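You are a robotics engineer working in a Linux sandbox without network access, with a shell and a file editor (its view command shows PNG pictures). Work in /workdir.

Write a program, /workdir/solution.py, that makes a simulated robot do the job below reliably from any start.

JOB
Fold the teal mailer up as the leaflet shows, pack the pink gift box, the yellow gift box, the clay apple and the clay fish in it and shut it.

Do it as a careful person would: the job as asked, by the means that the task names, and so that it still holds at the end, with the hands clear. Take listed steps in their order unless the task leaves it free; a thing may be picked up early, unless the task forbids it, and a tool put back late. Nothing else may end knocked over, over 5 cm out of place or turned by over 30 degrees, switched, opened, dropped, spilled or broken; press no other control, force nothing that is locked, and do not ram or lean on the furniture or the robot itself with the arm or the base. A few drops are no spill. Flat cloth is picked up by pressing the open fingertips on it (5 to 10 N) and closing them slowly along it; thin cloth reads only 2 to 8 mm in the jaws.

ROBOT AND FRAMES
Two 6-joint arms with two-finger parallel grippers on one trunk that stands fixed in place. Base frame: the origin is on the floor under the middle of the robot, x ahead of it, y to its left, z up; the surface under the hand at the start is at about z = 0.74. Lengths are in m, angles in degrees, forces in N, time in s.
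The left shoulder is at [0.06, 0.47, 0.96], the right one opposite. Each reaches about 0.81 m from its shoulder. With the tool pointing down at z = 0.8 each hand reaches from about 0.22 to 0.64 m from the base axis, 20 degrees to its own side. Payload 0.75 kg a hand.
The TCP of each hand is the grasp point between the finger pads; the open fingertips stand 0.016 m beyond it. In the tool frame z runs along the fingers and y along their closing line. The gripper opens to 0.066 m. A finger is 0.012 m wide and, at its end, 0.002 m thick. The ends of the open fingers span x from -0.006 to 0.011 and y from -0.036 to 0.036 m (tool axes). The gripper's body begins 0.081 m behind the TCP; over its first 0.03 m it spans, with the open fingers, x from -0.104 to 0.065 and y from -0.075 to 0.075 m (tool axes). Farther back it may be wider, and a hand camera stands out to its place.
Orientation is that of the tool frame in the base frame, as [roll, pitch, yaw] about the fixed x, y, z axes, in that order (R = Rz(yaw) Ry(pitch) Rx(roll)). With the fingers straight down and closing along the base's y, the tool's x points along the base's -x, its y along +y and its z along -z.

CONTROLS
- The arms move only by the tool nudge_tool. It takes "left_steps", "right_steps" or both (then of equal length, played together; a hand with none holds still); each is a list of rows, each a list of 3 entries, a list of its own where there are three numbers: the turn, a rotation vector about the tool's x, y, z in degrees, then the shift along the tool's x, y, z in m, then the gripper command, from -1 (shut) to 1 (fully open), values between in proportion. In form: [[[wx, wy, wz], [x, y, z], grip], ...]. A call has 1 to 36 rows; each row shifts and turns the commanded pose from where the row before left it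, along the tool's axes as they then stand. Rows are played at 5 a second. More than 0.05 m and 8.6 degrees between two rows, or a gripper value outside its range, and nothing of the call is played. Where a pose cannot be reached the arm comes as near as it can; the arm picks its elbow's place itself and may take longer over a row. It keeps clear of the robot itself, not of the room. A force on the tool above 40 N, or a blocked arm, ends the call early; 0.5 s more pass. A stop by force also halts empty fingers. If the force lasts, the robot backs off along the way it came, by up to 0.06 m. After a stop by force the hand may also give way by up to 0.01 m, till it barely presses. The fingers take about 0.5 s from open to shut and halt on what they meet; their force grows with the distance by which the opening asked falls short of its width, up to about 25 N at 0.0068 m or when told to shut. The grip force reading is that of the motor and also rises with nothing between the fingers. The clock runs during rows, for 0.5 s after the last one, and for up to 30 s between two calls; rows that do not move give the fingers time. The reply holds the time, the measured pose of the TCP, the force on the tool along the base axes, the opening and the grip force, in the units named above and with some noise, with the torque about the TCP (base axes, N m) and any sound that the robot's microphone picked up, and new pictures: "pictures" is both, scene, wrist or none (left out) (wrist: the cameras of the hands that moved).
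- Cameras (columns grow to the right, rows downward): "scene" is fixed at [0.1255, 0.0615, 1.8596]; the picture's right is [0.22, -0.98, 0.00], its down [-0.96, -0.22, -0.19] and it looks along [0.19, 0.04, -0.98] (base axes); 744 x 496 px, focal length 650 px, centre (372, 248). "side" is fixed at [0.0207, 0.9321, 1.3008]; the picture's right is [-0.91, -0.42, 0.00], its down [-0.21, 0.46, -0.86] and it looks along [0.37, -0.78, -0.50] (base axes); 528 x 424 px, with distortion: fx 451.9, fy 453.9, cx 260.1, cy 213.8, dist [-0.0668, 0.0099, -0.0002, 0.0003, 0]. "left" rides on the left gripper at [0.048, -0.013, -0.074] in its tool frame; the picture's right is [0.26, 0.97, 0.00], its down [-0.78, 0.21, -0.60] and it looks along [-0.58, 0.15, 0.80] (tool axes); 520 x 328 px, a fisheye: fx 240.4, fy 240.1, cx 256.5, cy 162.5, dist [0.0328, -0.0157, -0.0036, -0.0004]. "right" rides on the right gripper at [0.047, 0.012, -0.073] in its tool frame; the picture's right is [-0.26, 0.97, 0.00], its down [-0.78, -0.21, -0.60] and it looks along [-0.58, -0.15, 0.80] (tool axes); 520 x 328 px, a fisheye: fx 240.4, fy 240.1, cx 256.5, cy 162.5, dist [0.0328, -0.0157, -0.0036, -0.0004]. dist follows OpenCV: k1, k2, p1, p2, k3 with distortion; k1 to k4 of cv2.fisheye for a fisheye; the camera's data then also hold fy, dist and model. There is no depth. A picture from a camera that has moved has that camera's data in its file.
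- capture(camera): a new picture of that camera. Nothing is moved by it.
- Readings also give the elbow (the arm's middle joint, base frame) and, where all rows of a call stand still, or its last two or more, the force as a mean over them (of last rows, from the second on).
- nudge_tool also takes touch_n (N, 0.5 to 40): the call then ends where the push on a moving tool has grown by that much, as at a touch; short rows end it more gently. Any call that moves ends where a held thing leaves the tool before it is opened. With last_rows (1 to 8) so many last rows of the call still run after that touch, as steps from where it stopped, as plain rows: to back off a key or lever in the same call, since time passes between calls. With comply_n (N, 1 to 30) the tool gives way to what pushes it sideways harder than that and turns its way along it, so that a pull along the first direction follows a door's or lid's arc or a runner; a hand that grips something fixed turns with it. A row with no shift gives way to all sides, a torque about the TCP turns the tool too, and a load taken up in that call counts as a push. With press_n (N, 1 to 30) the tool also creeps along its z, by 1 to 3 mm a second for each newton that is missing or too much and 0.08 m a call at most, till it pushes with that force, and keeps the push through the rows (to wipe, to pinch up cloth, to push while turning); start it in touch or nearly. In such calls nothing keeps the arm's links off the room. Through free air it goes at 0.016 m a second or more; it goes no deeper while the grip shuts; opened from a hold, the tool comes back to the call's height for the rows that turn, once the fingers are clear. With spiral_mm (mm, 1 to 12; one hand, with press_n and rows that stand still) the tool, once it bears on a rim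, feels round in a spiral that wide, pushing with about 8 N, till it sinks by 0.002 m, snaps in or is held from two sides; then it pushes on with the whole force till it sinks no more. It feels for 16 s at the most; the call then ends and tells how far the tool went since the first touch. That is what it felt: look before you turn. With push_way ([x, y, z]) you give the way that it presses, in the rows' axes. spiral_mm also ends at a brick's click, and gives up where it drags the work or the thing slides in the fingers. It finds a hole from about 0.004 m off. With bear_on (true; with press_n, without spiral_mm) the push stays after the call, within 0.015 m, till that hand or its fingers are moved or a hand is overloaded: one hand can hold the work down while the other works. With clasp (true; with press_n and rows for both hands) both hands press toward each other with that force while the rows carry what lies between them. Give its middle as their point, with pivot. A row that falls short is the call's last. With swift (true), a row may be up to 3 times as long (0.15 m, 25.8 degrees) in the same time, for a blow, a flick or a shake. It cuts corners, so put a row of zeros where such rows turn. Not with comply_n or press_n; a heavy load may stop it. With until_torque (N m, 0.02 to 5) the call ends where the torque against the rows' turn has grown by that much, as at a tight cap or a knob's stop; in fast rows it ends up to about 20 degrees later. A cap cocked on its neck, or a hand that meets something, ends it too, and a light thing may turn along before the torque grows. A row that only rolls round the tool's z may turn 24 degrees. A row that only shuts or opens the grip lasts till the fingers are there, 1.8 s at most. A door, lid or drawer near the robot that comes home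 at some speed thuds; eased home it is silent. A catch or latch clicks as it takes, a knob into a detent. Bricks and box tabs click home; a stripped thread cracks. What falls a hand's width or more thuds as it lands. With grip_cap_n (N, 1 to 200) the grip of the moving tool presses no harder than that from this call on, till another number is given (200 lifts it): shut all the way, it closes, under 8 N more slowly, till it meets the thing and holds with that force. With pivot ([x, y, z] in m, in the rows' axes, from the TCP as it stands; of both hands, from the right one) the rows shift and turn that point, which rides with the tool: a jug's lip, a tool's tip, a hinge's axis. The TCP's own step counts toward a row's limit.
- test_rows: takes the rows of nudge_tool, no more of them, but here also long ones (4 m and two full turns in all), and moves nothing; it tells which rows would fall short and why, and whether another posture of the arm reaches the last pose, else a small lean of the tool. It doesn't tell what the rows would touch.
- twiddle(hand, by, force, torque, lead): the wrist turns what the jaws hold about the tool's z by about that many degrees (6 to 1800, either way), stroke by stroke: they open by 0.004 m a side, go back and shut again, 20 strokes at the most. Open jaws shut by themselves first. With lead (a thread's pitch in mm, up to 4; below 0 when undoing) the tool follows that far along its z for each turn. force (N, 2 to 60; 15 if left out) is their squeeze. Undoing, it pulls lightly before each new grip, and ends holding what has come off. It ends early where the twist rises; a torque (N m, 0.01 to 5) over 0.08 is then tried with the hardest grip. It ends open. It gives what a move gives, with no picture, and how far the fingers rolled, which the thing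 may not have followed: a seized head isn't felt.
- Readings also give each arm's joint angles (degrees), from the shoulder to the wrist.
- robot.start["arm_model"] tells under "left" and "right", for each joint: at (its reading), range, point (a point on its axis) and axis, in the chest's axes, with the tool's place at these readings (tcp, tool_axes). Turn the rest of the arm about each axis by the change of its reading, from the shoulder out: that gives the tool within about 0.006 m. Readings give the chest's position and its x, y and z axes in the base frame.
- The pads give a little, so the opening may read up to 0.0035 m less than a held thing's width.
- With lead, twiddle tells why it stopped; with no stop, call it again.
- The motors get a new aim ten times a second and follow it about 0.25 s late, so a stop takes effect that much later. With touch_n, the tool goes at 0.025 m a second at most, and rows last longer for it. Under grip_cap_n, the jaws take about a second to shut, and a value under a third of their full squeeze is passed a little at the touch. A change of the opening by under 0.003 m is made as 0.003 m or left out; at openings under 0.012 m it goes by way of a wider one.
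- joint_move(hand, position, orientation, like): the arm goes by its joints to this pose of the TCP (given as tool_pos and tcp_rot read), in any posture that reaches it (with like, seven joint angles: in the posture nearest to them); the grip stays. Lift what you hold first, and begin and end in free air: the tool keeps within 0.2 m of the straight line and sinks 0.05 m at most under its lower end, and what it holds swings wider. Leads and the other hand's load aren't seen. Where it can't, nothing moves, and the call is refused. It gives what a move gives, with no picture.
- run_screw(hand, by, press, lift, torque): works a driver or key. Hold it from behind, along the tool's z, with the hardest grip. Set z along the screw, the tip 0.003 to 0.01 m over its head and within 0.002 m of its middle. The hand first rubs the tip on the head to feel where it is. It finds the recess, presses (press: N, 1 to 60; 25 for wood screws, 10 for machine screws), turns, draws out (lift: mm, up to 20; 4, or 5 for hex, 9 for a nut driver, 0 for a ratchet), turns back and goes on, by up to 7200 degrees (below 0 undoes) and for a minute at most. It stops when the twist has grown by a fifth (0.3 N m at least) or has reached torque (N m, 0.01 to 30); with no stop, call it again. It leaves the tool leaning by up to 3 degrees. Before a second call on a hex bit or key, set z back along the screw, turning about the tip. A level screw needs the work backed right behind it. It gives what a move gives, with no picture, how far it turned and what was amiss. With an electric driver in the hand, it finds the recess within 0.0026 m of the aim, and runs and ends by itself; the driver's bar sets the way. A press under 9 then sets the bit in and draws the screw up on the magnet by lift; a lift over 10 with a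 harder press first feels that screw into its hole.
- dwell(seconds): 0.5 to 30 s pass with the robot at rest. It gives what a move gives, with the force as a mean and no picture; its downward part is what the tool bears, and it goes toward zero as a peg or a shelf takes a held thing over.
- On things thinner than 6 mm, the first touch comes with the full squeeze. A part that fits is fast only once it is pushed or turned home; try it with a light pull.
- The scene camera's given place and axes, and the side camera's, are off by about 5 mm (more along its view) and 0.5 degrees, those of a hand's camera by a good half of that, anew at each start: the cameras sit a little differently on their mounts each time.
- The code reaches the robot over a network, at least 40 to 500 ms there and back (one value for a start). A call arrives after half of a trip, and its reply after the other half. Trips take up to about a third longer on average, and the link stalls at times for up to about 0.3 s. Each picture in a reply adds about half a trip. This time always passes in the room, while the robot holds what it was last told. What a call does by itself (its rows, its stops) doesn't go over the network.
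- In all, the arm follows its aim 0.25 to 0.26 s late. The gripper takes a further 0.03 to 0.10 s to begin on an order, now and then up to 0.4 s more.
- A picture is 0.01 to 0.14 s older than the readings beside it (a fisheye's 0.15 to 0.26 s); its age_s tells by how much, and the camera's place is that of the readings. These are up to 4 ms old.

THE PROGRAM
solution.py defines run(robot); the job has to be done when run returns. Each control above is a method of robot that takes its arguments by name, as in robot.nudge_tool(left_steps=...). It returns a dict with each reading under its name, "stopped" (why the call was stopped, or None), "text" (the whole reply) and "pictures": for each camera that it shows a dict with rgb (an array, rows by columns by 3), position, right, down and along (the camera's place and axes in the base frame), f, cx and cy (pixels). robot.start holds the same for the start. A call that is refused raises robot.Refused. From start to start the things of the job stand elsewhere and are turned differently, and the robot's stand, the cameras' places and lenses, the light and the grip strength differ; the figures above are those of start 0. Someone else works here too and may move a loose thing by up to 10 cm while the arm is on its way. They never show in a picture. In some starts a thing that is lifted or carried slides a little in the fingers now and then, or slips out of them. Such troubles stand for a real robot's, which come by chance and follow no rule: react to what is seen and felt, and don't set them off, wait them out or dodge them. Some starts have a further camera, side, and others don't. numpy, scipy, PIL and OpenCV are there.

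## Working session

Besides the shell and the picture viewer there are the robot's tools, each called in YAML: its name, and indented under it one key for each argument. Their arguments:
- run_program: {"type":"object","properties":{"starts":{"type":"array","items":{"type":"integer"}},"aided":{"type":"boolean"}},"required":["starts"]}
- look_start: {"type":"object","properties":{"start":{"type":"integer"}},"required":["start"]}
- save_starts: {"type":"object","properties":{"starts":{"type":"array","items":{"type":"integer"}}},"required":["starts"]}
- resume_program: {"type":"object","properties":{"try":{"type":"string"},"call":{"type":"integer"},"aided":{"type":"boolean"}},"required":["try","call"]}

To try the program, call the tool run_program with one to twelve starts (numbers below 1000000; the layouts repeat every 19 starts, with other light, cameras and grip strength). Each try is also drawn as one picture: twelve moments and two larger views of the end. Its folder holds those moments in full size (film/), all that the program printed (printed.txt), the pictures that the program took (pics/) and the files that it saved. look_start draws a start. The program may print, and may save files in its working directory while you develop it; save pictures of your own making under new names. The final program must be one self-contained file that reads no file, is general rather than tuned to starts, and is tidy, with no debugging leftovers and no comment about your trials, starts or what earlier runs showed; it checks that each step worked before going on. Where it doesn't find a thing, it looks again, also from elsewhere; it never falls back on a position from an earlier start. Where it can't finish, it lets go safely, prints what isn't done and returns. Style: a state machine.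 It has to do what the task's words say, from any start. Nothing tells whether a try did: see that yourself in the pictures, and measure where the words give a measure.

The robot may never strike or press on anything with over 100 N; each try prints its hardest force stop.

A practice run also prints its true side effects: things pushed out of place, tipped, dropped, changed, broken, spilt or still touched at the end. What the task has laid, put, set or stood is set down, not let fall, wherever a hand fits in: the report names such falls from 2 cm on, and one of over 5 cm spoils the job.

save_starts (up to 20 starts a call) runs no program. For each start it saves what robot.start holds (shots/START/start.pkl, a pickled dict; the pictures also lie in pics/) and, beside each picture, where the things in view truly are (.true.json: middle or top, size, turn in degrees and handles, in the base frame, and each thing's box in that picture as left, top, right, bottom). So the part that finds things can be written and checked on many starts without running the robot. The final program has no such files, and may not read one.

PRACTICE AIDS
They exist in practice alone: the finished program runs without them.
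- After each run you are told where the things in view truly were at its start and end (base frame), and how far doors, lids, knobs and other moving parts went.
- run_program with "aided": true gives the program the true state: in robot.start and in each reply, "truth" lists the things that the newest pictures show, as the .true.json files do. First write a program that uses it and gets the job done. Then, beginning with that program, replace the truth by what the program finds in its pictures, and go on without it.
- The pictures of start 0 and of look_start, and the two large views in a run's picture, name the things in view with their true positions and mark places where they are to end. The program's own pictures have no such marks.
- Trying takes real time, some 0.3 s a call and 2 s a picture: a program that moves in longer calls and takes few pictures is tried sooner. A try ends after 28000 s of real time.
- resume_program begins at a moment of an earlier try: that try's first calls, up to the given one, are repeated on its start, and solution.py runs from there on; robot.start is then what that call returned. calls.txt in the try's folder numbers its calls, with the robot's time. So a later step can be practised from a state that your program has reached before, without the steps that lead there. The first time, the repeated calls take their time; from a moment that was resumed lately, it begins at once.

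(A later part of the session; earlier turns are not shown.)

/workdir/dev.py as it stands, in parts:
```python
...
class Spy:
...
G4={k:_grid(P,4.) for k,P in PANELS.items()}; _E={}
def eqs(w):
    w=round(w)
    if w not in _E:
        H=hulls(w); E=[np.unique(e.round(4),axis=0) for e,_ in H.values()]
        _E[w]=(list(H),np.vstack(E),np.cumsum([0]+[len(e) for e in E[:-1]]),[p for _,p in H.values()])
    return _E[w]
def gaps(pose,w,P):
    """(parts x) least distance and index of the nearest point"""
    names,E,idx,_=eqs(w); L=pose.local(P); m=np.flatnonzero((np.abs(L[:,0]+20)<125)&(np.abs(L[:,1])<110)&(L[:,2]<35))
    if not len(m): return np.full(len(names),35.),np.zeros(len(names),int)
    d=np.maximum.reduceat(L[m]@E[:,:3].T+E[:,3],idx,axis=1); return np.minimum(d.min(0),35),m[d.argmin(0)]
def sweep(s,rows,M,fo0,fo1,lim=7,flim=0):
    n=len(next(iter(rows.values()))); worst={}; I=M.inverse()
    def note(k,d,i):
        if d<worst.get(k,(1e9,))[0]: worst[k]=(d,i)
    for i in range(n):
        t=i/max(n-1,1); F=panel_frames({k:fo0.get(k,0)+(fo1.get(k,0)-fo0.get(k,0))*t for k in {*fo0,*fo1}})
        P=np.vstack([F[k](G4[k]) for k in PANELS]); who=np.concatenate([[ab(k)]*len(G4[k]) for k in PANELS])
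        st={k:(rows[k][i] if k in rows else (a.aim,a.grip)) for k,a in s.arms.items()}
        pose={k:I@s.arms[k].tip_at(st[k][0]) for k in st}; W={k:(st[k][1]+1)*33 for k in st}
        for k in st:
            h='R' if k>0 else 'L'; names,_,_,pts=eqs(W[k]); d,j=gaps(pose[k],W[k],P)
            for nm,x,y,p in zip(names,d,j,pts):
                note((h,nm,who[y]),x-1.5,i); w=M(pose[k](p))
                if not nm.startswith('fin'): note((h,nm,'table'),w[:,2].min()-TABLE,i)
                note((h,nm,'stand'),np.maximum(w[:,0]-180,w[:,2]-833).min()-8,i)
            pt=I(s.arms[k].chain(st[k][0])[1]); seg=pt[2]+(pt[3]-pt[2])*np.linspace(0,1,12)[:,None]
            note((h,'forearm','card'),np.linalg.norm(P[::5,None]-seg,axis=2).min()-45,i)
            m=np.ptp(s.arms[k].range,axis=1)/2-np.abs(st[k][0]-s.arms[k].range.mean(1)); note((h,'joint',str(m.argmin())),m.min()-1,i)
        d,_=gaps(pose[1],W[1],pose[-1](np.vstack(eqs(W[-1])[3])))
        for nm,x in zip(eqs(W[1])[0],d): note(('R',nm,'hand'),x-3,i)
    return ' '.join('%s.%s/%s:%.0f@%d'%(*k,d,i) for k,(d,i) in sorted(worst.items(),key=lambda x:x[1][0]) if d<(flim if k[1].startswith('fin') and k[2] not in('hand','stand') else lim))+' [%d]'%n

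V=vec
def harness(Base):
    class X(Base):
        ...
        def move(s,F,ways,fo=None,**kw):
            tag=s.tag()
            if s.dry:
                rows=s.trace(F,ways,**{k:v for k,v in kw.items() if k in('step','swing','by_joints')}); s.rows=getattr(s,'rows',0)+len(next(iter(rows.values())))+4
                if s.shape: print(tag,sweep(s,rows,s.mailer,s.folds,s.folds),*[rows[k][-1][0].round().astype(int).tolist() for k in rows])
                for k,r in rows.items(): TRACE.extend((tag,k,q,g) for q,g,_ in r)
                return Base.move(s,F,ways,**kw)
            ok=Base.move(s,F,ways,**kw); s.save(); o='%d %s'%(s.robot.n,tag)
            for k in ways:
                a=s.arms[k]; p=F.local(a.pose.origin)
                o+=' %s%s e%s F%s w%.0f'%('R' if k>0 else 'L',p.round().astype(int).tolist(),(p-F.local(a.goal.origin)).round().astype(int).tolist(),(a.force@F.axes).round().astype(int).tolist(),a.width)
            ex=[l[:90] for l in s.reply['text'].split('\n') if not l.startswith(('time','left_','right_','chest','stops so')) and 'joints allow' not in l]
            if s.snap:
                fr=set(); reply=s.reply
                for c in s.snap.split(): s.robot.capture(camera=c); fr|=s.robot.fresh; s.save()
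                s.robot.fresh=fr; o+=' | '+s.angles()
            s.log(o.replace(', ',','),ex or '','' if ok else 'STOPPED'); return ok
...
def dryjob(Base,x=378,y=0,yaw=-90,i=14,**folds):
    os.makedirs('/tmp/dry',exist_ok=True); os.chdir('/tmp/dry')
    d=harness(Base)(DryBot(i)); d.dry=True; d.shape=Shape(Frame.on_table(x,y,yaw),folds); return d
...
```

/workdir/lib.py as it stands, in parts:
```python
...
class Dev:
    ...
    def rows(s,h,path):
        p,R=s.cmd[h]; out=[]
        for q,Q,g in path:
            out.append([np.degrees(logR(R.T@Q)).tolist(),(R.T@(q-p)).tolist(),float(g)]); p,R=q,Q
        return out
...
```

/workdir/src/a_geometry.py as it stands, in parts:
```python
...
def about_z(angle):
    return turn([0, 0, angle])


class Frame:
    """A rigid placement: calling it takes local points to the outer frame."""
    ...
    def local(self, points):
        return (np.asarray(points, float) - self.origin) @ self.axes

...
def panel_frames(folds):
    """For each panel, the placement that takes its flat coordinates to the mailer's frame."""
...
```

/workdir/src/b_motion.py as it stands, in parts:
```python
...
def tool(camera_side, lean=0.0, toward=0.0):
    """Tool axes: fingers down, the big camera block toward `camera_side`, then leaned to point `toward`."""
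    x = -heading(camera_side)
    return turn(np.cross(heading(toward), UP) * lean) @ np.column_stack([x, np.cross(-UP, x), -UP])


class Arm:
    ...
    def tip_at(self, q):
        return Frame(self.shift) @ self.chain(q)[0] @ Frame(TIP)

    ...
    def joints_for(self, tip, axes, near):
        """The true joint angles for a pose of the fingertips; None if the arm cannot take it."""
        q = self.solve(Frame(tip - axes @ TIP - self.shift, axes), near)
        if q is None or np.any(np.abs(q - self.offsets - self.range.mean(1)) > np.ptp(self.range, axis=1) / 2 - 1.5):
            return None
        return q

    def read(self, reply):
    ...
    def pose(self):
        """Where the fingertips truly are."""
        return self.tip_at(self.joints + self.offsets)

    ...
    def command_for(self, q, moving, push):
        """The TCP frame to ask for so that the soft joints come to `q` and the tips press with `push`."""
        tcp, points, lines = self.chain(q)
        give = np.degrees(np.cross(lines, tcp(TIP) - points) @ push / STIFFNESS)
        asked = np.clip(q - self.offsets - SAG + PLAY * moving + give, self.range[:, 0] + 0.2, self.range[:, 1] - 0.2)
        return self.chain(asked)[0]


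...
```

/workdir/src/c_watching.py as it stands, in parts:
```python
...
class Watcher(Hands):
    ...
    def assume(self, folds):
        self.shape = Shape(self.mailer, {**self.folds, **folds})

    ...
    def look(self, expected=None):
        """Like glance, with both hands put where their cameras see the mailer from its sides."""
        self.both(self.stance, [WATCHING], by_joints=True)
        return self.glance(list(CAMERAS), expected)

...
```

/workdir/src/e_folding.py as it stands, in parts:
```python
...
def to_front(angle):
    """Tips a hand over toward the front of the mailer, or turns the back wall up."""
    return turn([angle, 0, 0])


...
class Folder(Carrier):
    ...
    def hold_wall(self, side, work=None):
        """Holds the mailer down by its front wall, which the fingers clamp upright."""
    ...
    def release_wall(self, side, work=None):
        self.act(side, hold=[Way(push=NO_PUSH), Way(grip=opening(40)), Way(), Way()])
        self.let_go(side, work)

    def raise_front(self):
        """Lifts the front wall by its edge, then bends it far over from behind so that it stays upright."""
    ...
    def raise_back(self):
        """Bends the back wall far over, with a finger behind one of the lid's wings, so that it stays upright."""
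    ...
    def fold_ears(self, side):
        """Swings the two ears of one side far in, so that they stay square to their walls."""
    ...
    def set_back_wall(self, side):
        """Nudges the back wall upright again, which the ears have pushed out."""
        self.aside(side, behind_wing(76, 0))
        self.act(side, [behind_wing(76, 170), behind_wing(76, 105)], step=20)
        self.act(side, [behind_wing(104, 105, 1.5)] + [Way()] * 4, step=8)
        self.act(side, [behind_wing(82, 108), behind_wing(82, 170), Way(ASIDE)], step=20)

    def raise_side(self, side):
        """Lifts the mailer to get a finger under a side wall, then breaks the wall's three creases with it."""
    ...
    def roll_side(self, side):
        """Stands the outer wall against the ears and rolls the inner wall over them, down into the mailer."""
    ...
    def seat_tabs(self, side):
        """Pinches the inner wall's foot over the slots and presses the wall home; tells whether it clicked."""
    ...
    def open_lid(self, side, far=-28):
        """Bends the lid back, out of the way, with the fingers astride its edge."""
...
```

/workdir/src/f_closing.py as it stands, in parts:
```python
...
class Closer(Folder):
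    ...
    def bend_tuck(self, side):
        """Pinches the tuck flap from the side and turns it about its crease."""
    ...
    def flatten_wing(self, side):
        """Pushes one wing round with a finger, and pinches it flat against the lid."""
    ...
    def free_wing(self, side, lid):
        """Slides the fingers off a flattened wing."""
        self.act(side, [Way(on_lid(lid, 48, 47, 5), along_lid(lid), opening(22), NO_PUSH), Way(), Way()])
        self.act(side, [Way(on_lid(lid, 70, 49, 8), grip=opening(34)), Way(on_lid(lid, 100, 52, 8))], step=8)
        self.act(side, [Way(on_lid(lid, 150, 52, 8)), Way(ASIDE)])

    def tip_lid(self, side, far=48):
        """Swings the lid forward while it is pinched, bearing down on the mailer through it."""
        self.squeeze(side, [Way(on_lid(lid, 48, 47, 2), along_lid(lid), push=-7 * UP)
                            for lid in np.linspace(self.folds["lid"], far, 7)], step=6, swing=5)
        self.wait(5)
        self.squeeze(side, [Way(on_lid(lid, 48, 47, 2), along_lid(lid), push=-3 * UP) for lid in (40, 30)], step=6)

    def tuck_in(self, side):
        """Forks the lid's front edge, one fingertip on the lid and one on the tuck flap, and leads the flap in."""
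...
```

run_program:
  starts: [13,9,3]
  aided: true

```text
start 13: the program ran to its end; ended at 493 s after 211 calls; force stops 3, the hardest at 56 N; side effects: none; picture: runs/068_start13/film.png
truly, at the start (base frame, m): teal mailer middle [0.339, -0.133, 0.741], turned -66.0 degrees; pink gift box middle [0.314, -0.388, 0.749], turned 128.0 degrees; teal mailer inside top [0.343, -0.131, 0.743], turned -66.0 degrees; yellow gift box middle [0.644, -0.231, 0.749], turned -106.0 degrees; clay apple middle [0.549, 0.138, 0.749], turned 109.0 degrees; clay fish middle [0.344, 0.101, 0.75], turned 175.0 degrees; teal mailer left back ear middle [0.371, 0.009, 0.741], turned to 0.0 degrees (shut 90.0, open 0.0); teal mailer left wall top middle [0.276, 0.009, 0.741], turned to 0.0 degrees (shut 90.0, open 0.0); teal mailer left inner wall middle [0.262, 0.039, 0.741], turned to 0.0 degrees (shut 90.0, open 0.0); teal mailer left outer wall middle [0.289, -0.021, 0.741], turned to -0.0 degrees (shut 90.0, open 0.0); teal mailer left lid wing middle [0.458, 0.034, 0.741], turned to 0.0 degrees (shut 90.0, open 0.0); teal mailer back wall middle [0.42, -0.097, 0.741], turned to -0.0 degrees (shut 90.0, open 0.0); teal mailer right inner wall middle [0.416, -0.305, 0.741], turned to 0.0 degrees (shut 90.0, open 0.0); teal mailer left front ear middle [0.212, -0.063, 0.741], turned to -0.0 degrees (shut 90.0, open 0.0); teal mailer right wall top middle [0.403, -0.275, 0.741], turned to 0.0 degrees (shut 90.0, open 0.0); teal mailer right outer wall middle [0.389, -0.245, 0.741], turned to -0.0 degrees (shut 90.0, open 0.0)
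truly, at the end (base frame, m): teal mailer middle [0.362, 0.013, 0.742], turned -92.0 degrees; pink gift box middle [0.314, -0.388, 0.749], turned 128.0 degrees; teal mailer inside top [0.366, 0.013, 0.743], turned -92.0 degrees; yellow gift box middle [0.384, -0.46, 0.749], turned -180.0 degrees; clay apple middle [0.317, 0.405, 0.749], turned -109.0 degrees; clay fish middle [0.458, 0.404, 0.75], turned -151.0 degrees; teal mailer left inner wall middle [0.369, 0.201, 0.742], turned to 0.0 degrees (shut 90.0, open 0.0); teal mailer right inner wall middle [0.355, -0.175, 0.742], turned to -0.1 degrees (shut 90.0, open 0.0); teal mailer left wall top middle [0.368, 0.169, 0.742], turned to 0.8 degrees (shut 90.0, open 0.0); teal mailer right wall top middle [0.356, -0.142, 0.742], turned to 0.1 degrees (shut 90.0, open 0.0); teal mailer left outer wall middle [0.366, 0.136, 0.741], turned to -0.0 degrees (shut 90.0, open 0.0); teal mailer left front ear middle [0.279, 0.133, 0.743], turned to 0.1 degrees (shut 90.0, open 0.0); teal mailer right outer wall middle [0.357, -0.11, 0.742], turned to 0.0 degrees (shut 90.0, open 0.0); teal mailer right front ear middle [0.271, -0.099, 0.743], turned to 0.0 degrees (shut 90.0, open 0.0); teal mailer right back ear middle [0.442, -0.106, 0.754], turned to -0.0 degrees (shut 90.0, open 0.0); teal mailer left back ear middle [0.451, 0.126, 0.754], turned to 0.0 degrees (shut 90.0, open 0.0)
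truly, parts that move: teal mailer left back ear turns from 90 (shut) to 0 (open) degrees: 0 at the start, 0 to 0 on the way, 0 at the end; teal mailer left wall top turns from 90 (shut) to 0 (open) degrees: 0 at the start, 0 to 0.8 on the way, 0.8 at the end; teal mailer left inner wall turns from 90 (shut) to 0 (open) degrees: 0 at the start, 0 to 0 on the way, 0 at the end; teal mailer left outer wall turns from 90 (shut) to 0 (open) degrees: -0 at the start, -0 to 0.2 on the way, -0 at the end; teal mailer left lid wing turns from 90 (shut) to 0 (open) degrees: 0 at the start, 0 to 0 on the way, -0 at the end; teal mailer back wall turns from 90 (shut) to 0 (open) degrees: -0 at the start, -0 to 74.5 on the way, 24.8 at the end; teal mailer right inner wall turns from 90 (shut) to 0 (open) degrees: 0 at the start, -0.1 to 0 on the way, -0.1 at the end; teal mailer left front ear turns from 90 (shut) to 0 (open) degrees: -0 at the start, -0 to 0.2 on the way, 0.1 at the end
interrupted: a pose was out of reach
interrupted: stopped in row 3 (left hand): the force on the tool passed its limit at 56 N (the readings are from after the stop); the commanded pose is now the measured one
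interrupted: the finger slipped off the front wall's edge
interrupted: stopped in row 7 (left hand): the force on the tool passed its limit at 40 N (the readings are from after the stop); the commanded pose is now the measured one
interrupted: the finger slipped off the front wall's edge
interrupted: stopped in row 3 (left hand): the force on the tool passed its limit at 44 N (the readings are from after the stop); the commanded pose is now the measured one

start 9: the program ran to its end; ended at 698 s after 241 calls; force stops 0; side effects: none; picture: runs/068_start9/film.png
truly, at the start (base frame, m): teal mailer middle [0.38, -0.007, 0.741], turned 170.0 degrees; pink gift box middle [0.381, -0.416, 0.749], turned -94.0 degrees; teal mailer inside top [0.38, -0.011, 0.743], turned 170.0 degrees; yellow gift box middle [0.562, -0.183, 0.749], turned -11.0 degrees; clay apple middle [0.405, 0.289, 0.749], turned -147.0 degrees; clay fish middle [0.532, 0.198, 0.75], turned -173.0 degrees; teal mailer right front ear middle [0.281, 0.098, 0.741], turned to -0.0 degrees (shut 90.0, open 0.0); teal mailer lid middle [0.35, -0.18, 0.741], turned to -0.0 degrees (shut 90.0, open 0.0); teal mailer front wall middle [0.395, 0.079, 0.741], turned to 0.0 degrees (shut 90.0, open 0.0); teal mailer left lid wing middle [0.452, -0.199, 0.741], turned to 0.0 degrees (shut 90.0, open 0.0); teal mailer back wall middle [0.365, -0.095, 0.741], turned to -0.0 degrees (shut 90.0, open 0.0); teal mailer tuck flap middle [0.336, -0.262, 0.741], turned to -0.0 degrees (shut 90.0, open 0.0); teal mailer right outer wall middle [0.259, 0.013, 0.741], turned to -0.0 degrees (shut 90.0, open 0.0); teal mailer left back ear middle [0.48, -0.113, 0.741], turned to 0.0 degrees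 (shut 90.0, open 0.0); teal mailer right lid wing middle [0.248, -0.164, 0.741], turned to 0.0 degrees (shut 90.0, open 0.0); teal mailer right wall top middle [0.227, 0.019, 0.741], turned to -0.0 degrees (shut 90.0, open 0.0)
truly, at the end (base frame, m): teal mailer middle [0.381, -0.008, 0.741], turned -91.0 degrees; pink gift box middle [0.381, -0.416, 0.749], turned -94.0 degrees; teal mailer inside top [0.385, -0.008, 0.743], turned -91.0 degrees; yellow gift box middle [0.459, -0.462, 0.749], turned -90.0 degrees; clay apple middle [0.326, 0.401, 0.749], turned -128.0 degrees; clay fish middle [0.464, 0.4, 0.75], turned -151.0 degrees; teal mailer right lid wing middle [0.449, -0.113, 0.858], turned to 7.9 degrees (shut 90.0, open 0.0); teal mailer left lid wing middle [0.455, 0.094, 0.858], turned to 0.0 degrees (shut 90.0, open 0.0); teal mailer right inner wall middle [0.378, -0.196, 0.742], turned to -0.0 degrees (shut 90.0, open 0.0); teal mailer left inner wall middle [0.384, 0.18, 0.742], turned to -0.0 degrees (shut 90.0, open 0.0); teal mailer right wall top middle [0.379, -0.164, 0.742], turned to 0.1 degrees (shut 90.0, open 0.0); teal mailer left wall top middle [0.383, 0.148, 0.742], turned to 0.3 degrees (shut 90.0, open 0.0); teal mailer right front ear middle [0.344, -0.1, 0.772], turned to 84.8 degrees (shut 90.0, open 0.0); teal mailer left front ear middle [0.346, 0.084, 0.772], turned to 85.1 degrees (shut 90.0, open 0.0); teal mailer right outer wall middle [0.379, -0.131, 0.742], turned to 0.0 degrees (shut 90.0, open 0.0); teal mailer right back ear middle [0.419, -0.099, 0.774], turned to 89.8 degrees (shut 90.0, open 0.0)
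truly, parts that move: teal mailer right front ear turns from 90 (shut) to 0 (open) degrees: -0 at the start, -13.5 to 143 on the way, 84.8 at the end; teal mailer lid turns from 90 (shut) to 0 (open) degrees: -0 at the start, -0 to 27.6 on the way, 10.3 at the end; teal mailer front wall turns from 90 (shut) to 0 (open) degrees: 0 at the start, 0 to 141.2 on the way, 84.3 at the end; teal mailer left lid wing turns from 90 (shut) to 0 (open) degrees: 0 at the start, 0 to 0 on the way, 0 at the end; teal mailer back wall turns from 90 (shut) to 0 (open) degrees: -0 at the start, -0 to 82.6 on the way, 78.1 at the end; teal mailer tuck flap turns from 90 (shut) to 0 (open) degrees: -0 at the start, -0 to -0 on the way, 0 at the end; teal mailer right outer wall turns from 90 (shut) to 0 (open) degrees: -0 at the start, -0 to -0 on the way, 0 at the end; teal mailer left back ear turns from 90 (shut) to 0 (open) degrees: 0 at the start, -10.9 to 150.1 on the way, 89.1 at the end

start 3: the program ran to its end; ended at 489 s after 175 calls; force stops 0; side effects: none; picture: runs/068_start3/film.png
truly, at the start (base frame, m): teal mailer middle [0.373, 0.16, 0.741], turned -148.0 degrees; pink gift box middle [0.254, -0.17, 0.749], turned -65.0 degrees; teal mailer inside top [0.375, 0.156, 0.743], turned -148.0 degrees; yellow gift box middle [0.418, -0.205, 0.749], turned 73.0 degrees; clay apple middle [0.268, 0.448, 0.749], turned 15.0 degrees; clay fish middle [0.536, 0.398, 0.75], turned -1.0 degrees; teal mailer right lid wing middle [0.377, -0.045, 0.741], turned to 0.0 degrees (shut 90.0, open 0.0); teal mailer right back ear middle [0.32, 0.025, 0.741], turned to 0.0 degrees (shut 90.0, open 0.0); teal mailer lid middle [0.465, 0.01, 0.741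], turned to -0.0 degrees (shut 90.0, open 0.0); teal mailer back wall middle [0.42, 0.084, 0.741], turned to -0.0 degrees (shut 90.0, open 0.0); teal mailer tuck flap middle [0.509, -0.061, 0.741], turned to -0.0 degrees (shut 90.0, open 0.0); teal mailer right outer wall middle [0.269, 0.095, 0.741], turned to -0.0 degrees (shut 90.0, open 0.0); teal mailer right wall top middle [0.241, 0.078, 0.741], turned to 0.0 degrees (shut 90.0, open 0.0); teal mailer right inner wall middle [0.213, 0.061, 0.741], turned to 0.0 degrees (shut 90.0, open 0.0); teal mailer left front ear middle [0.427, 0.295, 0.741], turned to -0.0 degrees (shut 90.0, open 0.0); teal mailer left lid wing middle [0.554, 0.064, 0.741], turned to 0.0 degrees (shut 90.0, open 0.0)
truly, at the end (base frame, m): teal mailer middle [0.373, -0.008, 0.741], turned -93.0 degrees; pink gift box middle [0.318, -0.456, 0.749], turned -90.0 degrees; teal mailer inside top [0.377, -0.008, 0.743], turned -93.0 degrees; yellow gift box middle [0.388, -0.406, 0.749], turned 0.0 degrees; clay apple middle [0.268, 0.448, 0.749], turned 15.0 degrees; clay fish middle [0.536, 0.398, 0.75], turned -1.0 degrees; teal mailer right lid wing middle [0.438, -0.115, 0.858], turned to 9.8 degrees (shut 90.0, open 0.0); teal mailer left lid wing middle [0.452, 0.092, 0.857], turned to 0.0 degrees (shut 90.0, open 0.0); teal mailer left inner wall middle [0.383, 0.18, 0.742], turned to -0.0 degrees (shut 90.0, open 0.0); teal mailer right inner wall middle [0.364, -0.196, 0.742], turned to -0.0 degrees (shut 90.0, open 0.0); teal mailer left wall top middle [0.381, 0.148, 0.742], turned to 0.6 degrees (shut 90.0, open 0.0); teal mailer right wall top middle [0.365, -0.164, 0.742], turned to 0.1 degrees (shut 90.0, open 0.0);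 teal mailer left front ear middle [0.342, 0.085, 0.772], turned to 86.7 degrees (shut 90.0, open 0.0); teal mailer right front ear middle [0.333, -0.098, 0.772], turned to 85.0 degrees (shut 90.0, open 0.0); teal mailer right outer wall middle [0.367, -0.131, 0.742], turned to 0.0 degrees (shut 90.0, open 0.0); teal mailer left outer wall middle [0.379, 0.115, 0.742], turned to 0.0 degrees (shut 90.0, open 0.0)
truly, parts that move: teal mailer right lid wing turns from 90 (shut) to 0 (open) degrees: 0 at the start, 0 to 15.5 on the way, 9.8 at the end; teal mailer right back ear turns from 90 (shut) to 0 (open) degrees: 0 at the start, -1.2 to 152.3 on the way, 90.3 at the end; teal mailer lid turns from 90 (shut) to 0 (open) degrees: -0 at the start, -0 to 30 on the way, 12.2 at the end; teal mailer back wall turns from 90 (shut) to 0 (open) degrees: -0 at the start, -0 to 82.3 on the way, 76.7 at the end; teal mailer tuck flap turns from 90 (shut) to 0 (open) degrees: -0 at the start, -0 to -0 on the way, -0 at the end; teal mailer right outer wall turns from 90 (shut) to 0 (open) degrees: -0 at the start, -0 to 0.1 on the way, 0 at the end; teal mailer right wall top turns from 90 (shut) to 0 (open) degrees: 0 at the start, 0 to 0.2 on the way, 0.1 at the end; teal mailer right inner wall turns from 90 (shut) to 0 (open) degrees: 0 at the start, 0 to 0 on the way, -0 at the end
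```

```bash
cd /workdir; ./st 068
```

```text
# 068_start13
0 == survey t=0
21 CAL good 0.99 [ 344.5 -132.4  740. ] -65.8 M[339 -133] y-66 
21 == find_things t=35
23 == park yellow gift box t=41
35 == park clay apple t=71
47 == park clay fish t=102
59 == slide_blank  t=132
68 SEE 336 -28 -81.1  mis 0.00 0.00 0.00 
   T M[330 -28] y-81  t=154
68 == slide_blank  t=154
77 SEE 325 -5 -87.5  mis 0.00 0.00 0.00 
   T M[320 -5] y-88  t=172
77 == lift_lid t=172
96 SEE 322 -3 -87.8 K=30 L=8 rw=3 T=-2 mis 0.00 0.00 0.00 
   T M[317 -4] y-88  t=231
96 == slide_blank  t=231
105 SEE 369 1 -88.9 K=29 F=-2 L=8 rw=4 mis 0.00 0.05 0.02 
   T M[364 0] y-89  t=255
105 == slide_blank  t=255
114 SEE 373 1 -89.1 K=28 L=8 rw=5 mis 0.00 0.05 0.02 
   T M[368 0] y-89  t=276
114 == raise_front t=276
121 raise_fron:132 R[25-834] e[000] F[5-1710] w66 L[6347] e[000] F[0923] w28 [left hand out of reach approached as far as the arm can: row 5 row 5: the arm would meet] ST
RECOVER a pose was out of reach
128 SEE 348 16 -89.0 K=27 L=8 rw=5 mis 0.00 0.05 0.03 
   T M[344 15] y-89  t=305
128 == slide_blank  t=305
131 slide_blan:183 R[394-134747] e[000] F[10-3] w0 L[320135746] e[000] F[-317] w1 [stopped in row 3 left hand: the force on the tool passed its limit at 56 N the readings
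RECOVER stopped in row 3 left hand: the force on the tool passed its limit at 56 N the readings are from after the stop; the commanded pose is now the measured one
138 SEE 358 8 -90.1 K=26 F=-2 L=9 rw=6 mis 0.01 0.05 0.03 
   T M[353 8] y-90  t=328
138 == slide_blank  t=328
147 SEE 375 -1 -89.6 K=26 F=-2 L=8 rw=6 mis 0.01 0.05 0.02 
   T M[370 -2] y-90  t=350
147 == raise_front t=350
158 SEE 375 -2 -89.7 K=26 L=8 rw=6 mis 0.00 0.00 
   T M[370 -3] y-90 K=28 F=2 L=6 t=377
RECOVER the finger slipped off the front walls edge
165 SEE 349 23 -89.9 K=22 L=8 rw=5 mis 0.00 0.04 0.03 
   T M[345 22] y-90  t=388
165 == slide_blank  t=388
167 slide_blan:182 R[350-97758] e[000] F[21-5] w0 L[332154746] e[000] F[1-12] w0 [stopped in row 7 left hand: the force on the tool passed its limit at 40 N the readings]
RECOVER stopped in row 7 left hand: the force on the tool passed its limit at 40 N the readings are from after the stop; the commanded pose is now the measured one
174 SEE 355 18 -90.4 K=23 L=8 rw=5 mis 0.01 0.04 0.03 
   T M[350 18] y-90 lt=1 t=410
174 == slide_blank  t=410
183 SEE 378 0 -90.2 K=24 L=7 rw=5 mis 0.01 0.05 0.02 
   T M[373 -1] y-90 lt=1 t=432
183 == raise_front t=432
194 SEE 380 -3 -90.0 K=24 F=3 L=7 rw=5 mis 0.00 0.00 
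   T M[375 -4] y-90 K=25 F=3 lt=1 L=6 t=459
RECOVER the finger slipped off the front walls edge
201 SEE 358 22 -91.4 K=23 F=3 L=8 rw=4 mis 0.00 0.04 0.03 
   T M[353 21] y-91 lt=1 t=470
201 == slide_blank  t=470
204 slide_blan:183 R[352-97752] e[000] F[33-4] w0 L[346146746] e[000] F[003] w0 [stopped in row 3 left hand: the force on the tool passed its limit at 44 N the readings] 
RECOVER stopped in row 3 left hand: the force on the tool passed its limit at 44 N the readings are from after the stop; the commanded pose is now the measured one
211 SEE 367 14 -92.0 K=23 L=8 rw=5 mis 0.01 0.05 0.02 
   T M[362 13] y-92 lt=1 t=493
211 == slide_blank  t=493
  File "/workdir/dev.py" line 190 in guard
  File "/workdir/src/g_job.py" line 68 in run
    raise Troublef"{state[0]} did not work"
dev.Trouble: slide_blank did not work
# 068_start3
0 == survey t=0
21 CAL good 0.99 [371.  162.2 740. ] -148.4 M[373 160] y-148 
21 == find_things t=36
23 == park yellow gift box t=42
35 == park pink gift box t=70
47 == slide_blank  t=98
57 SEE 347 15 -118.8  mis 0.00 0.00 0.00 
   T M[349 12] y-119  t=122
57 == slide_blank  t=122
66 SEE 326 5 -95.5  mis 0.00 0.00 0.00 
   T M[328 2] y-96  t=141
66 == slide_blank  t=141
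75 SEE 322 2 -92.8  mis 0.00 0.00 0.00 
   T M[324 -1] y-93  t=158
75 == lift_lid t=158
94 SEE 323 1 -92.8 K=31 L=12 rw=2 T=-2 mis 0.00 0.00 0.00 
   T M[325 -1] y-93 rw=10 t=218
94 == slide_blank  t=218
103 SEE 373 -1 -91.0 K=31 L=11 rw=4 T=-2 mis 0.00 0.00 0.00 
   T M[375 -4] y-91  t=243
103 == raise_front t=243
114 SEE 377 -6 -90.5 K=29 F=14 L=13 rw=4 T=-2 mis 0.00 0.00 
   T M[379 -7] y-90 K=30 F=14 L=11 t=270
123 SEE 374 -3 -90.7 K=30 F=98 lfe=7 L=11 rfe=4 rw=6 mis 0.00 0.00 0.01 
   T M[377 -5] y-91  t=300
123 == raise_back t=300
137 SEE 371 -2 -91.7 K=81 F=98 lbe=-3 lfe=7 L=14 rbe=-7 rfe=4 rw=5 mis 0.02 0.00 0.02 
   T M[377 -5] y-91 rbe=-1 rw=10 t=349
137 == fold_ears 1 t=349
156 SEE 373 -6 -93.4 K=78 F=87 lbe=-3 lfe=7 L=11 rbe=93 rfe=85 rw=8 mis 0.00 0.00 0.01 
   T M[375 -8] y-94 rbe=90 rfe=85 rw=10 t=418
156 == fold_ears -1 t=418
175 SEE 371 -6 -92.6 K=77 F=88 lbe=89 lfe=91 L=12 rbe=93 rfe=85 rw=9 mis 0.00 0.00 0.01 
   T M[373 -8] y-93 lfe=87 rfe=85 rw=10 t=489
175 == None t=489
# 068_start9
0 == survey t=0
21 CAL good 0.99 [376.8  -2.1 740. ] 170.2 M[380 -7] y170 
21 == find_things t=36
23 == park clay apple t=42
35 == park clay fish t=70
47 == park yellow gift box t=100
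59 == slide_blank  t=131
68 SEE 373 4 -167.1  mis 0.00 0.00 0.00 
   T M[377 -1] y-167  t=153
68 == slide_blank  t=153
77 SEE 369 9 -139.1  mis 0.00 0.00 0.00 
   T M[373 4] y-139  t=174
77 == slide_blank  t=174
86 SEE 344 5 -111.8 F=-2 mis 0.00 0.00 0.00 
   T M[347 0] y-112  t=196
86 == slide_blank  t=196
95 SEE 328 4 -95.9 F=-2 mis 0.00 0.00 0.00 
   T M[332 -1] y-96  t=217
95 == slide_blank  t=217
104 SEE 324 1 -93.7 F=-2 mis 0.00 0.00 0.00 
   T M[327 -4] y-94  t=235
104 == slide_blank  t=235
113 SEE 323 1 -92.6 F=-2 mis 0.00 0.00 0.00 
   T M[326 -4] y-93  t=254
113 == lift_lid t=254
132 SEE 323 0 -92.2 K=31 F=-2 L=11 rw=3 mis 0.00 0.00 0.00 
   T M[326 -5] y-92 rw=8 t=317
132 == slide_blank  t=317
141 SEE 371 -1 -91.0 K=29 F=-2 L=11 rw=6 T=-2 mis 0.00 0.00 0.00 
   T M[375 -7] y-91  t=343
141 == slide_blank  t=343
150 SEE 374 -1 -90.9 K=29 L=11 rw=8 T=-2 mis 0.00 0.00 0.00 
   T M[378 -7] y-91  t=367
150 == raise_front t=367
161 SEE 376 -7 -89.8 K=30 F=17 L=9 rw=7 T=-2 mis 0.00 0.01 
   T M[380 -9] y-91 K=30 F=15 L=9 t=396
170 SEE 375 -3 -90.6 K=29 F=107 lfe=15 L=10 rfe=13 rw=9 mis 0.00 0.00 0.00 
   T M[379 -9] y-91  t=428
170 == raise_back t=428
184 SEE 375 -3 -90.5 K=81 F=107 lbe=-3 lfe=15 L=13 rbe=-2 rfe=13 rw=8 mis 0.00 0.00 0.00 
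   T M[379 -9] y-91 rbe=-1 rw=8 t=479
184 == fold_ears 1 t=479
203 SEE 375 -3 -91.0 K=77 F=87 lbe=-3 lfe=15 L=10 rbe=93 rw=8 mis 0.00 0.00 0.00 
   T M[379 -8] y-91 rbe=89 rfe=85 rw=8 t=552
203 == fold_ears 1 t=552
222 SEE 376 -3 -91.7 K=77 F=98 lbe=-3 lfe=15 L=10 rbe=94 rfe=90 rw=8 mis 0.00 0.00 0.00 
   T M[379 -8] y-92 rbe=90 rfe=85 rw=8 t=624
222 == fold_ears -1 t=624
241 SEE 377 -3 -90.9 K=78 F=87 lbe=95 lfe=90 L=10 rbe=94 rfe=90 rw=8 mis 0.00 0.00 0.01 
   T M[381 -8] y-91 lfe=85 rbe=90 rfe=85 rw=8 t=697
241 == None t=697
```

```bash
cd /workdir; grep -a -E "^(11[5-9]|12[0-5]|15[0-9]|16[0-2]) " runs/068_start13/log.txt | cut -c1-230; grep -a -n "^121\|^ *121" -A3 runs/068_start13/calls.txt | cut -c1-700 | head -8; ls runs/068_start13 | grep -v pkl
```

```text
115 raise_fron:129 R[241,-19,127] e[1,1,-3] F[2,-1,-2] w64 L[-237,-22,132] e[3,-2,2] F[3,5,-3] w28  
116 raise_fron:130 R[26,-92,72] e[2,3,-3] F[-1,1,0] w64  
117 raise_fron:131 L[4,26,102] e[-1,-3,1] F[-2,-3,-1] w28  
118 raise_fron:131 R[26,-90,4] e[2,4,0] F[2,-1,5] w66 L[6,34,18] e[1,-1,1] F[1,2,-1] w28  
119 raise_fron:131 L[6,34,7] e[1,-1,1] F[0,0,6] w28  
120 raise_fron:131 L[6,34,7] e[0,0,0] F[2,6,23] w28  
121 raise_fron:132 R[25,-83,4] e[0,0,0] F[5,-17,10] w66 L[6,34,7] e[0,0,0] F[0,9,23] w28 ['left hand out of reach, approached as far as the arm can: row 5 (row 5: the arm would meet'] STOPPED
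122 recover:56 R[291,-25,4] e[1,0,0] F[-17,-2,11] w66 L[408,-3,7] e[1,2,0] F[10,-3,20] w48  
123 recover:61 R[327,-48,121] e[46,-23,-4] F[-2,-3,-2] w66  
124 recover:61 L[371,37,86] e[-35,-5,-39] F[2,-2,-1] w48  
125 recover:62 R[268,-1,179] e[28,29,-1] F[-1,4,0] w66 L[-234,-47,163] e[6,-17,-17] F[1,1,0] w66  
150 raise_fron:131 L[2,26,97] e[-3,-3,-4] F[-5,-5,0] w27  
151 raise_fron:131 R[28,-93,5] e[4,1,0] F[2,-2,0] w66 L[2,35,11] e[-3,0,-6] F[5,5,-3] w27  
152 raise_fron:131 L[4,35,7] e[-1,0,1] F[-1,0,9] w28  
153 raise_fron:131 L[4,35,7] e[0,0,0] F[6,4,23] w28  
154 raise_fron:132 R[27,-84,5] e[3,1,0] F[3,-18,-1] w66 L[3,35,7] e[0,0,0] F[9,16,22] w27  
155 raise_fron:134 R[48,-30,41] e[24,41,-1] F[-7,4,-1] w66  
156 raise_fron:135 R[25,-91,28] e[1,2,2] F[0,1,-2] w66 L[3,34,7] e[-1,-1,0] F[5,7,23] w27  
158 LOOK raise_fron:136 375 -2 -89.7 K=26 L=8 rw=6 mis 0.00 0.00 
159 recover:56 R[285,-26,30] e[0,1,2] F[1,0,-1] w66 L[409,-3,7] e[-1,1,0] F[5,0,26] w45  
160 recover:61 R[277,-25,126] e[2,1,1] F[4,9,-1] w66  
161 recover:61 L[386,47,83] e[-23,6,-42] F[5,-4,-2] w47  
162 recover:62 R[239,-29,182] e[-1,1,2] F[0,-2,-1] w66 L[-241,-40,161] e[-1,-10,-19] F[0,-2,0] w65  
121:121 294.0 s nudge_tool
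122-122 295.7 s nudge_tool
123-123 298.6 s nudge_tool
124-124 301.7 s nudge_tool
calls.txt
film
film.png
log.txt
pics
printed.txt
solution.py
```

```bash
cd /workdir; python3 - <<'E'
p='/workdir/dev.py'; s=open(p).read()
old=s[s.index("        d,_=gaps(pose[1],W[1],pose[-1]"):s.index("    return ' '.join('%s.%s/%s:%.0f@%d'%(*k,d,i)")]
new=old+'''        cp={k:s.arms[k].command_for(st[k][0],0,rows[k][i][2] if k in rows else s.arms[k].push)@Frame(TIP) for k in st}
        d,_=gaps(cp[1],W[1],cp[-1](np.vstack(eqs(W[-1])[3])))
        for nm,x in zip(eqs(W[1])[0],d): note(('CMD',nm,'hand'),x-15,i)
        for k in st:
            for nm,p in zip(eqs(W[k])[0],eqs(W[k])[3]): w=cp[k](p); note(('CMD%+d'%k,nm,'stand'),np.maximum(w[:,0]-180,w[:,2]-833).min()-15,i)
'''
s=s.replace(old,new).replace("ex=[l[:90]","ex=[l[:200]")
open(p,'w').write(s)
E
cat > t8.py <<'E'
from dev import *
import sys
x,y,yaw=map(float,sys.argv[1:4])
d=dryjob(Job,x,y,yaw,back=30,lid=10); d.look()
d.raise_front(); d.raise_back(); d.fold_ears(1); d.fold_ears(-1)
for s in(-1,1):
    n=SIDES[s]; d.hold_wall(s); d.set_back_wall(s); d.assume({'back':83,'front':88}); d.raise_side(s); d.assume({n+' outer':35,n+' top':45,n+' inner':20}); d.roll_side(s); d.assume({n+' outer':90,n+' top':90,n+' inner':90,'back':88}); d.seat_tabs(s); d.act(s,[Way(ASIDE)])
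    if s<0: d.open_lid(s); d.assume({'lid':-9})
    d.release_wall(s); d.look()
d.hold_wall(1); d.bend_tuck(1); d.assume({'tuck':60}); d.flatten_wing(1); d.free_wing(1,-9); d.assume({'right wing':100}); d.release_wall(1); d.look()
d.hold_wall(-1); d.flatten_wing(-1); d.release_wall(-1); d.assume({'left wing':100}); d.tip_lid(-1); d.assume({'lid':25}); d.free_wing(-1,30); d.look(); d.tuck_in(1); d.look()
E
python3 t8.py 388 0 -90 2>&1 | awk '{o=""; for(i=2;i<=NF;i++) if($i ~ /CMD|stand|joint|hand|forearm|table/) o=o" "$i; if(o!=""||$0 ~ /Error|Trouble|File/) print $1,o, ($0 ~ /Error|Trouble|File/ ? $0 : "")}' | cut -c1-200
```

```text
raise_fron:131  CMD.rail/hand:5@9 CMD.rail2/hand:5@9 
raise_fron:131  CMD.rail/hand:4@5 CMD.rail2/hand:4@4 
raise_fron:131  CMD.rail/hand:5@0 CMD.rail2/hand:5@0 
raise_fron:132  CMD.rail2/hand:-22@4 CMD.rail/hand:-19@5 CMD.body/hand:-15@7 CMD.root-1/hand:-9@7 CMD.d405/hand:-4@7 CMD.mount/hand:-4@7 CMD.fin-1/hand:-2@5 
raise_fron:134  CMD.rail2/hand:-21@1 CMD.rail/hand:-19@5 CMD.body/hand:-17@7 CMD.fin-1/hand:-16@25 CMD.root-1/hand:-11@1 CMD.d405/hand:-4@0 CMD.mount/hand:-4@2 
raise_fron:135  CMD.rail/hand:-19@4 CMD.fin-1/hand:-16@0 CMD.root-1/hand:-10@2 CMD.rail2/hand:-10@4 CMD.body/hand:-3@1 
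raise_fron:139  CMD.fin-1/hand:-20@11 CMD.rail/hand:-19@8 CMD.root-1/hand:-18@11 CMD.rail2/hand:-16@7 
raise_fron:143  CMD.fin-1/hand:6@3 
fold_ears:195  CMD+1.fish/stand:7@7 
fold_ears:195  CMD-1.fish/stand:7@7 
roll_side:244  CMD.fish/hand:3@10 R.fish/hand:3@10 
seat_tabs:250  CMD.fish/hand:3@0 R.fish/hand:3@0 
seat_tabs:250  R.fish/hand:6@0 CMD.fish/hand:6@0 
roll_side:244  CMD.rail/hand:1@10 CMD.rail2/hand:2@10 R.rail/hand:4@10 R.rail2/hand:4@10 
seat_tabs:250  CMD.rail/hand:1@0 CMD.rail2/hand:2@0 R.rail/hand:4@0 R.rail2/hand:4@0 
seat_tabs:250  CMD.rail/hand:4@0 CMD.rail2/hand:4@0 
seat_tabs:250  CMD.rail/hand:6@0 CMD.rail2/hand:6@0 
```

```bash
cd /workdir; cat > t9.py <<'E'
from dev import *
import itertools,io,contextlib
d=dryjob(Job,388,0,-90,back=30,lid=10); d.look()
rowsR=[]
tr=d.trace
def spy(F,w,**k):
    r=tr(F,w,**k)
    if 1 in r: rowsR.extend(r[1])
    return r
d.trace=spy
with contextlib.redirect_stdout(io.StringIO()): d.raise_front()
R,L=d.arms[1],d.arms[-1]; M=d.mailer
rs=[(R.command_for(q,0,p)@Frame(TIP),R.tip_at(q),(g+1)*33,np.linalg.norm(p)) for q,g,p in rowsR if M.local(R.tip_at(q).origin)[0]<60][::3]
P={}
for K,Lid in((24,8),(40,18)):
    F=panel_frames({'back':K,'lid':Lid}); P[K]=np.vstack([F[k](G4[k]) for k in PANELS if k in('back','lid','left wing','left back ear','tuck')])
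out=[]
for v,az,lean,roll in itertools.product((35,42),(-30,-15,0),(40,48,55),(0,180,-25,25)):
    axes=tool(az,lean,az)@about_z(roll); tip=V(5,v,5); w=28 if v==35 else 16
    q=L.joints_for(M(tip),M.axes@axes,NEUTRAL)
    if q is None: continue
    pts=np.vstack(eqs(w)[3]); c=1e9
    for cp,p,W,f in rs:
        cl=L.command_for(q,0,M.axes@V(0,-9 if f>10 else -4,-25))@Frame(TIP)
        c=min(c,gaps(cp,W,cl(pts))[0].min(),gaps(p,W,L.tip_at(q)(pts))[0].min())
    T=Frame(tip,axes); names=eqs(w)[0]
    out.append((c,v,az,lean,roll,[round(min(x for n,x in zip(names,gaps(T,w,P[K])[0]) if 'fin' not in n)) for K in P],round(T(np.vstack(eqs(w)[3][1:2]+eqs(w)[3][3:]))[:,2].min()),q.round().tolist()))
for o in sorted(out,reverse=True)[:16]: print('%.0f'%o[0],*o[1:])
E
python3 t9.py
```

```text
<module>:3  [27] [12, 7, 122, 57, 63, -28] [12, 7, 122, 57, 63, -28]Traceback (most recent call last):
  File "/workdir/t9.py", line 11, in <module>
    with contextlib.redirect_stdout(io.StringIO()): d.raise_front()
                                                    ~~~~~~~~~~~~~^^
  File "/workdir/src/e_folding.py", line 129, in raise_front
    self.aside(1, at(0, 0), holding)
    ~~~~~~~~~~^^^^^^^^^^^^^^^^^^^^^^
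  File "/workdir/src/e_folding.py", line 82, in aside
    self.act(side, work and [Way(ASIDE, work.axes, work.grip, NO_PUSH)],
    ~~~~~~~~^^^^^^^^^^^^^^^^^^^^^^^^^^^^^^^^^^^^^^^^^^^^^^^^^^^^^^^^^^^^
             hold and [Way(ASIDE * vec(-1, 1, 1), hold.axes, hold.grip, NO_PUSH)], by_joints=True)
             ^^^^^^^^^^^^^^^^^^^^^^^^^^^^^^^^^^^^^^^^^^^^^^^^^^^^^^^^^^^^^^^^^^^^^^^^^^^^^^^^^^^^^
  File "/workdir/src/e_folding.py", line 57, in act
    self.go(self.mailer, paths, **options)
    ~~~~~~~^^^^^^^^^^^^^^^^^^^^^^^^^^^^^^^
  File "/workdir/src/c_watching.py", line 63, in go
    if not self.move(frame, ways, **options):
           ~~~~~~~~~^^^^^^^^^^^^^^^^^^^^^^^^
  File "/workdir/dev.py", line 134, in move
    return Base.move(s,F,ways,**kw)
           ~~~~~~~~~^^^^^^^^^^^^^^^
  File "/workdir/src/b_motion.py", line 162, in move
    rows = self.trace(frame, ways, step, swing, by_joints)
TypeError: spy() takes 2 positional arguments but 5 were given
```

```bash
cd /workdir; sed -i 's/def spy(F,w,\*\*k):/def spy(F,w,*a,**k):/; s/r=tr(F,w,\*\*k)/r=tr(F,w,*a,**k)/; s/if 1 in r: rowsR/if 1 in r and a: rowsR/' t9.py; python3 t9.py | tail -16
```

```text
29 35 -30 55 180 [-6, -10] -16 [35.0, 67.0, 55.0, 61.0, 69.0, 66.0]
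29 42 -30 55 180 [-9, -12] -16 [35.0, 68.0, 52.0, 61.0, 70.0, 67.0]
28 42 -15 55 180 [-11, -8] -16 [36.0, 59.0, 72.0, 73.0, 53.0, 62.0]
27 42 0 55 -25 [3, -4] -2 [39.0, 53.0, 85.0, 90.0, 40.0, -100.0]
26 35 -15 55 180 [-11, -9] -16 [36.0, 58.0, 74.0, 74.0, 53.0, 60.0]
25 42 -15 48 180 [-9, -11] 2 [38.0, 57.0, 71.0, 63.0, 50.0, 71.0]
24 42 0 55 180 [1, -7] -16 [39.0, 53.0, 86.0, 91.0, 40.0, 54.0]
23 35 -15 48 180 [-8, -10] 2 [38.0, 56.0, 73.0, 64.0, 50.0, 70.0]
23 35 0 55 180 [6, -3] -16 [39.0, 52.0, 87.0, 92.0, 39.0, 52.0]
22 42 -30 48 180 [-3, -10] 2 [37.0, 65.0, 53.0, 53.0, 67.0, 72.0]
22 35 -30 48 180 [-6, -8] 2 [37.0, 64.0, 56.0, 54.0, 66.0, 71.0]
21 42 -15 55 -25 [-4, -7] -2 [36.0, 59.0, 72.0, 72.0, 53.0, -92.0]
20 42 0 48 180 [3, -3] 2 [40.0, 52.0, 83.0, 77.0, 36.0, 68.0]
20 35 -15 55 -25 [-4, -8] -2 [37.0, 58.0, 74.0, 73.0, 53.0, -94.0]
20 42 -15 55 0 [-6, -12] 2 [36.0, 59.0, 72.0, 72.0, 53.0, -118.0]
18 35 0 48 180 [7, 0] 2 [41.0, 51.0, 85.0, 78.0, 35.0, 66.0]
```

```bash
cd /workdir; python3 - <<'E'
s=open('t9.py').read()
s=s.replace("d=dryjob(Job","""import sys,inspect
src=open('/workdir/src/e_folding.py').read().replace('tool(180, 8, 90), to_front(10)','to_front(8) @ tool(180, %s, 180), to_front(10)'%sys.argv[1])
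g=dict(globals()); exec(src,g); Job.raise_front=g['Folder'].raise_front
d=dryjob(Job""").replace("(-30,-15,0),(40,48,55),(0,180,-25,25)","(-10,0,10),(30,40,45),(0,180,-25,25)").replace("for o in sorted(out,reverse=True)[:16]","for o in [o for o in sorted(out,reverse=True) if o[5][1]>2 and o[6]>8][:5]+[o for o in out if o[1:5]==(35,0,40,0)]")
open('t9.py','w').write(s)
E
for l in 0 15 28; do echo $l; python3 t9.py $l | tail -6; done
```

```text
0
14 42 10 45 180 [18, 8] 10 [43.0, 49.0, 88.0, 80.0, 25.0, 73.0]
14 35 10 45 180 [19, 9] 10 [44.0, 48.0, 89.0, 82.0, 25.0, 72.0]
11 42 10 40 180 [21, 9] 23 [44.0, 48.0, 85.0, 62.0, 25.0, 92.0]
10 35 0 40 180 [15, 4] 23 [43.0, 50.0, 81.0, 59.0, 34.0, 86.0]
10 35 10 40 180 [23, 14] 23 [45.0, 48.0, 87.0, 64.0, 24.0, 90.0]
-6 35 0 40 0 [16, 7] 29 [43.0, 50.0, 81.0, 58.0, 34.0, -92.0]
15
21 42 10 45 -25 [16, 9] 17 [43.0, 49.0, 87.0, 78.0, 26.0, -79.0]
21 42 10 45 180 [18, 8] 10 [43.0, 49.0, 88.0, 80.0, 25.0, 73.0]
19 42 10 40 180 [21, 9] 23 [44.0, 48.0, 85.0, 62.0, 25.0, 92.0]
17 35 0 40 180 [15, 4] 23 [43.0, 50.0, 81.0, 59.0, 34.0, 86.0]
16 42 0 40 -25 [16, 4] 26 [42.0, 51.0, 79.0, 56.0, 35.0, -66.0]
6 35 0 40 0 [16, 7] 29 [43.0, 50.0, 81.0, 58.0, 34.0, -92.0]
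28
24 42 0 40 -25 [16, 4] 26 [42.0, 51.0, 79.0, 56.0, 35.0, -66.0]
23 42 10 45 -25 [16, 9] 17 [43.0, 49.0, 87.0, 78.0, 26.0, -79.0]
23 42 10 40 -25 [20, 10] 26 [44.0, 48.0, 84.0, 60.0, 26.0, -61.0]
21 42 10 45 0 [14, 9] 20 [44.0, 48.0, 87.0, 78.0, 25.0, -105.0]
21 42 10 45 180 [18, 8] 10 [43.0, 49.0, 88.0, 80.0, 25.0, 73.0]
17 35 0 40 0 [16, 7] 29 [43.0, 50.0, 81.0, 58.0, 34.0, -92.0]
```

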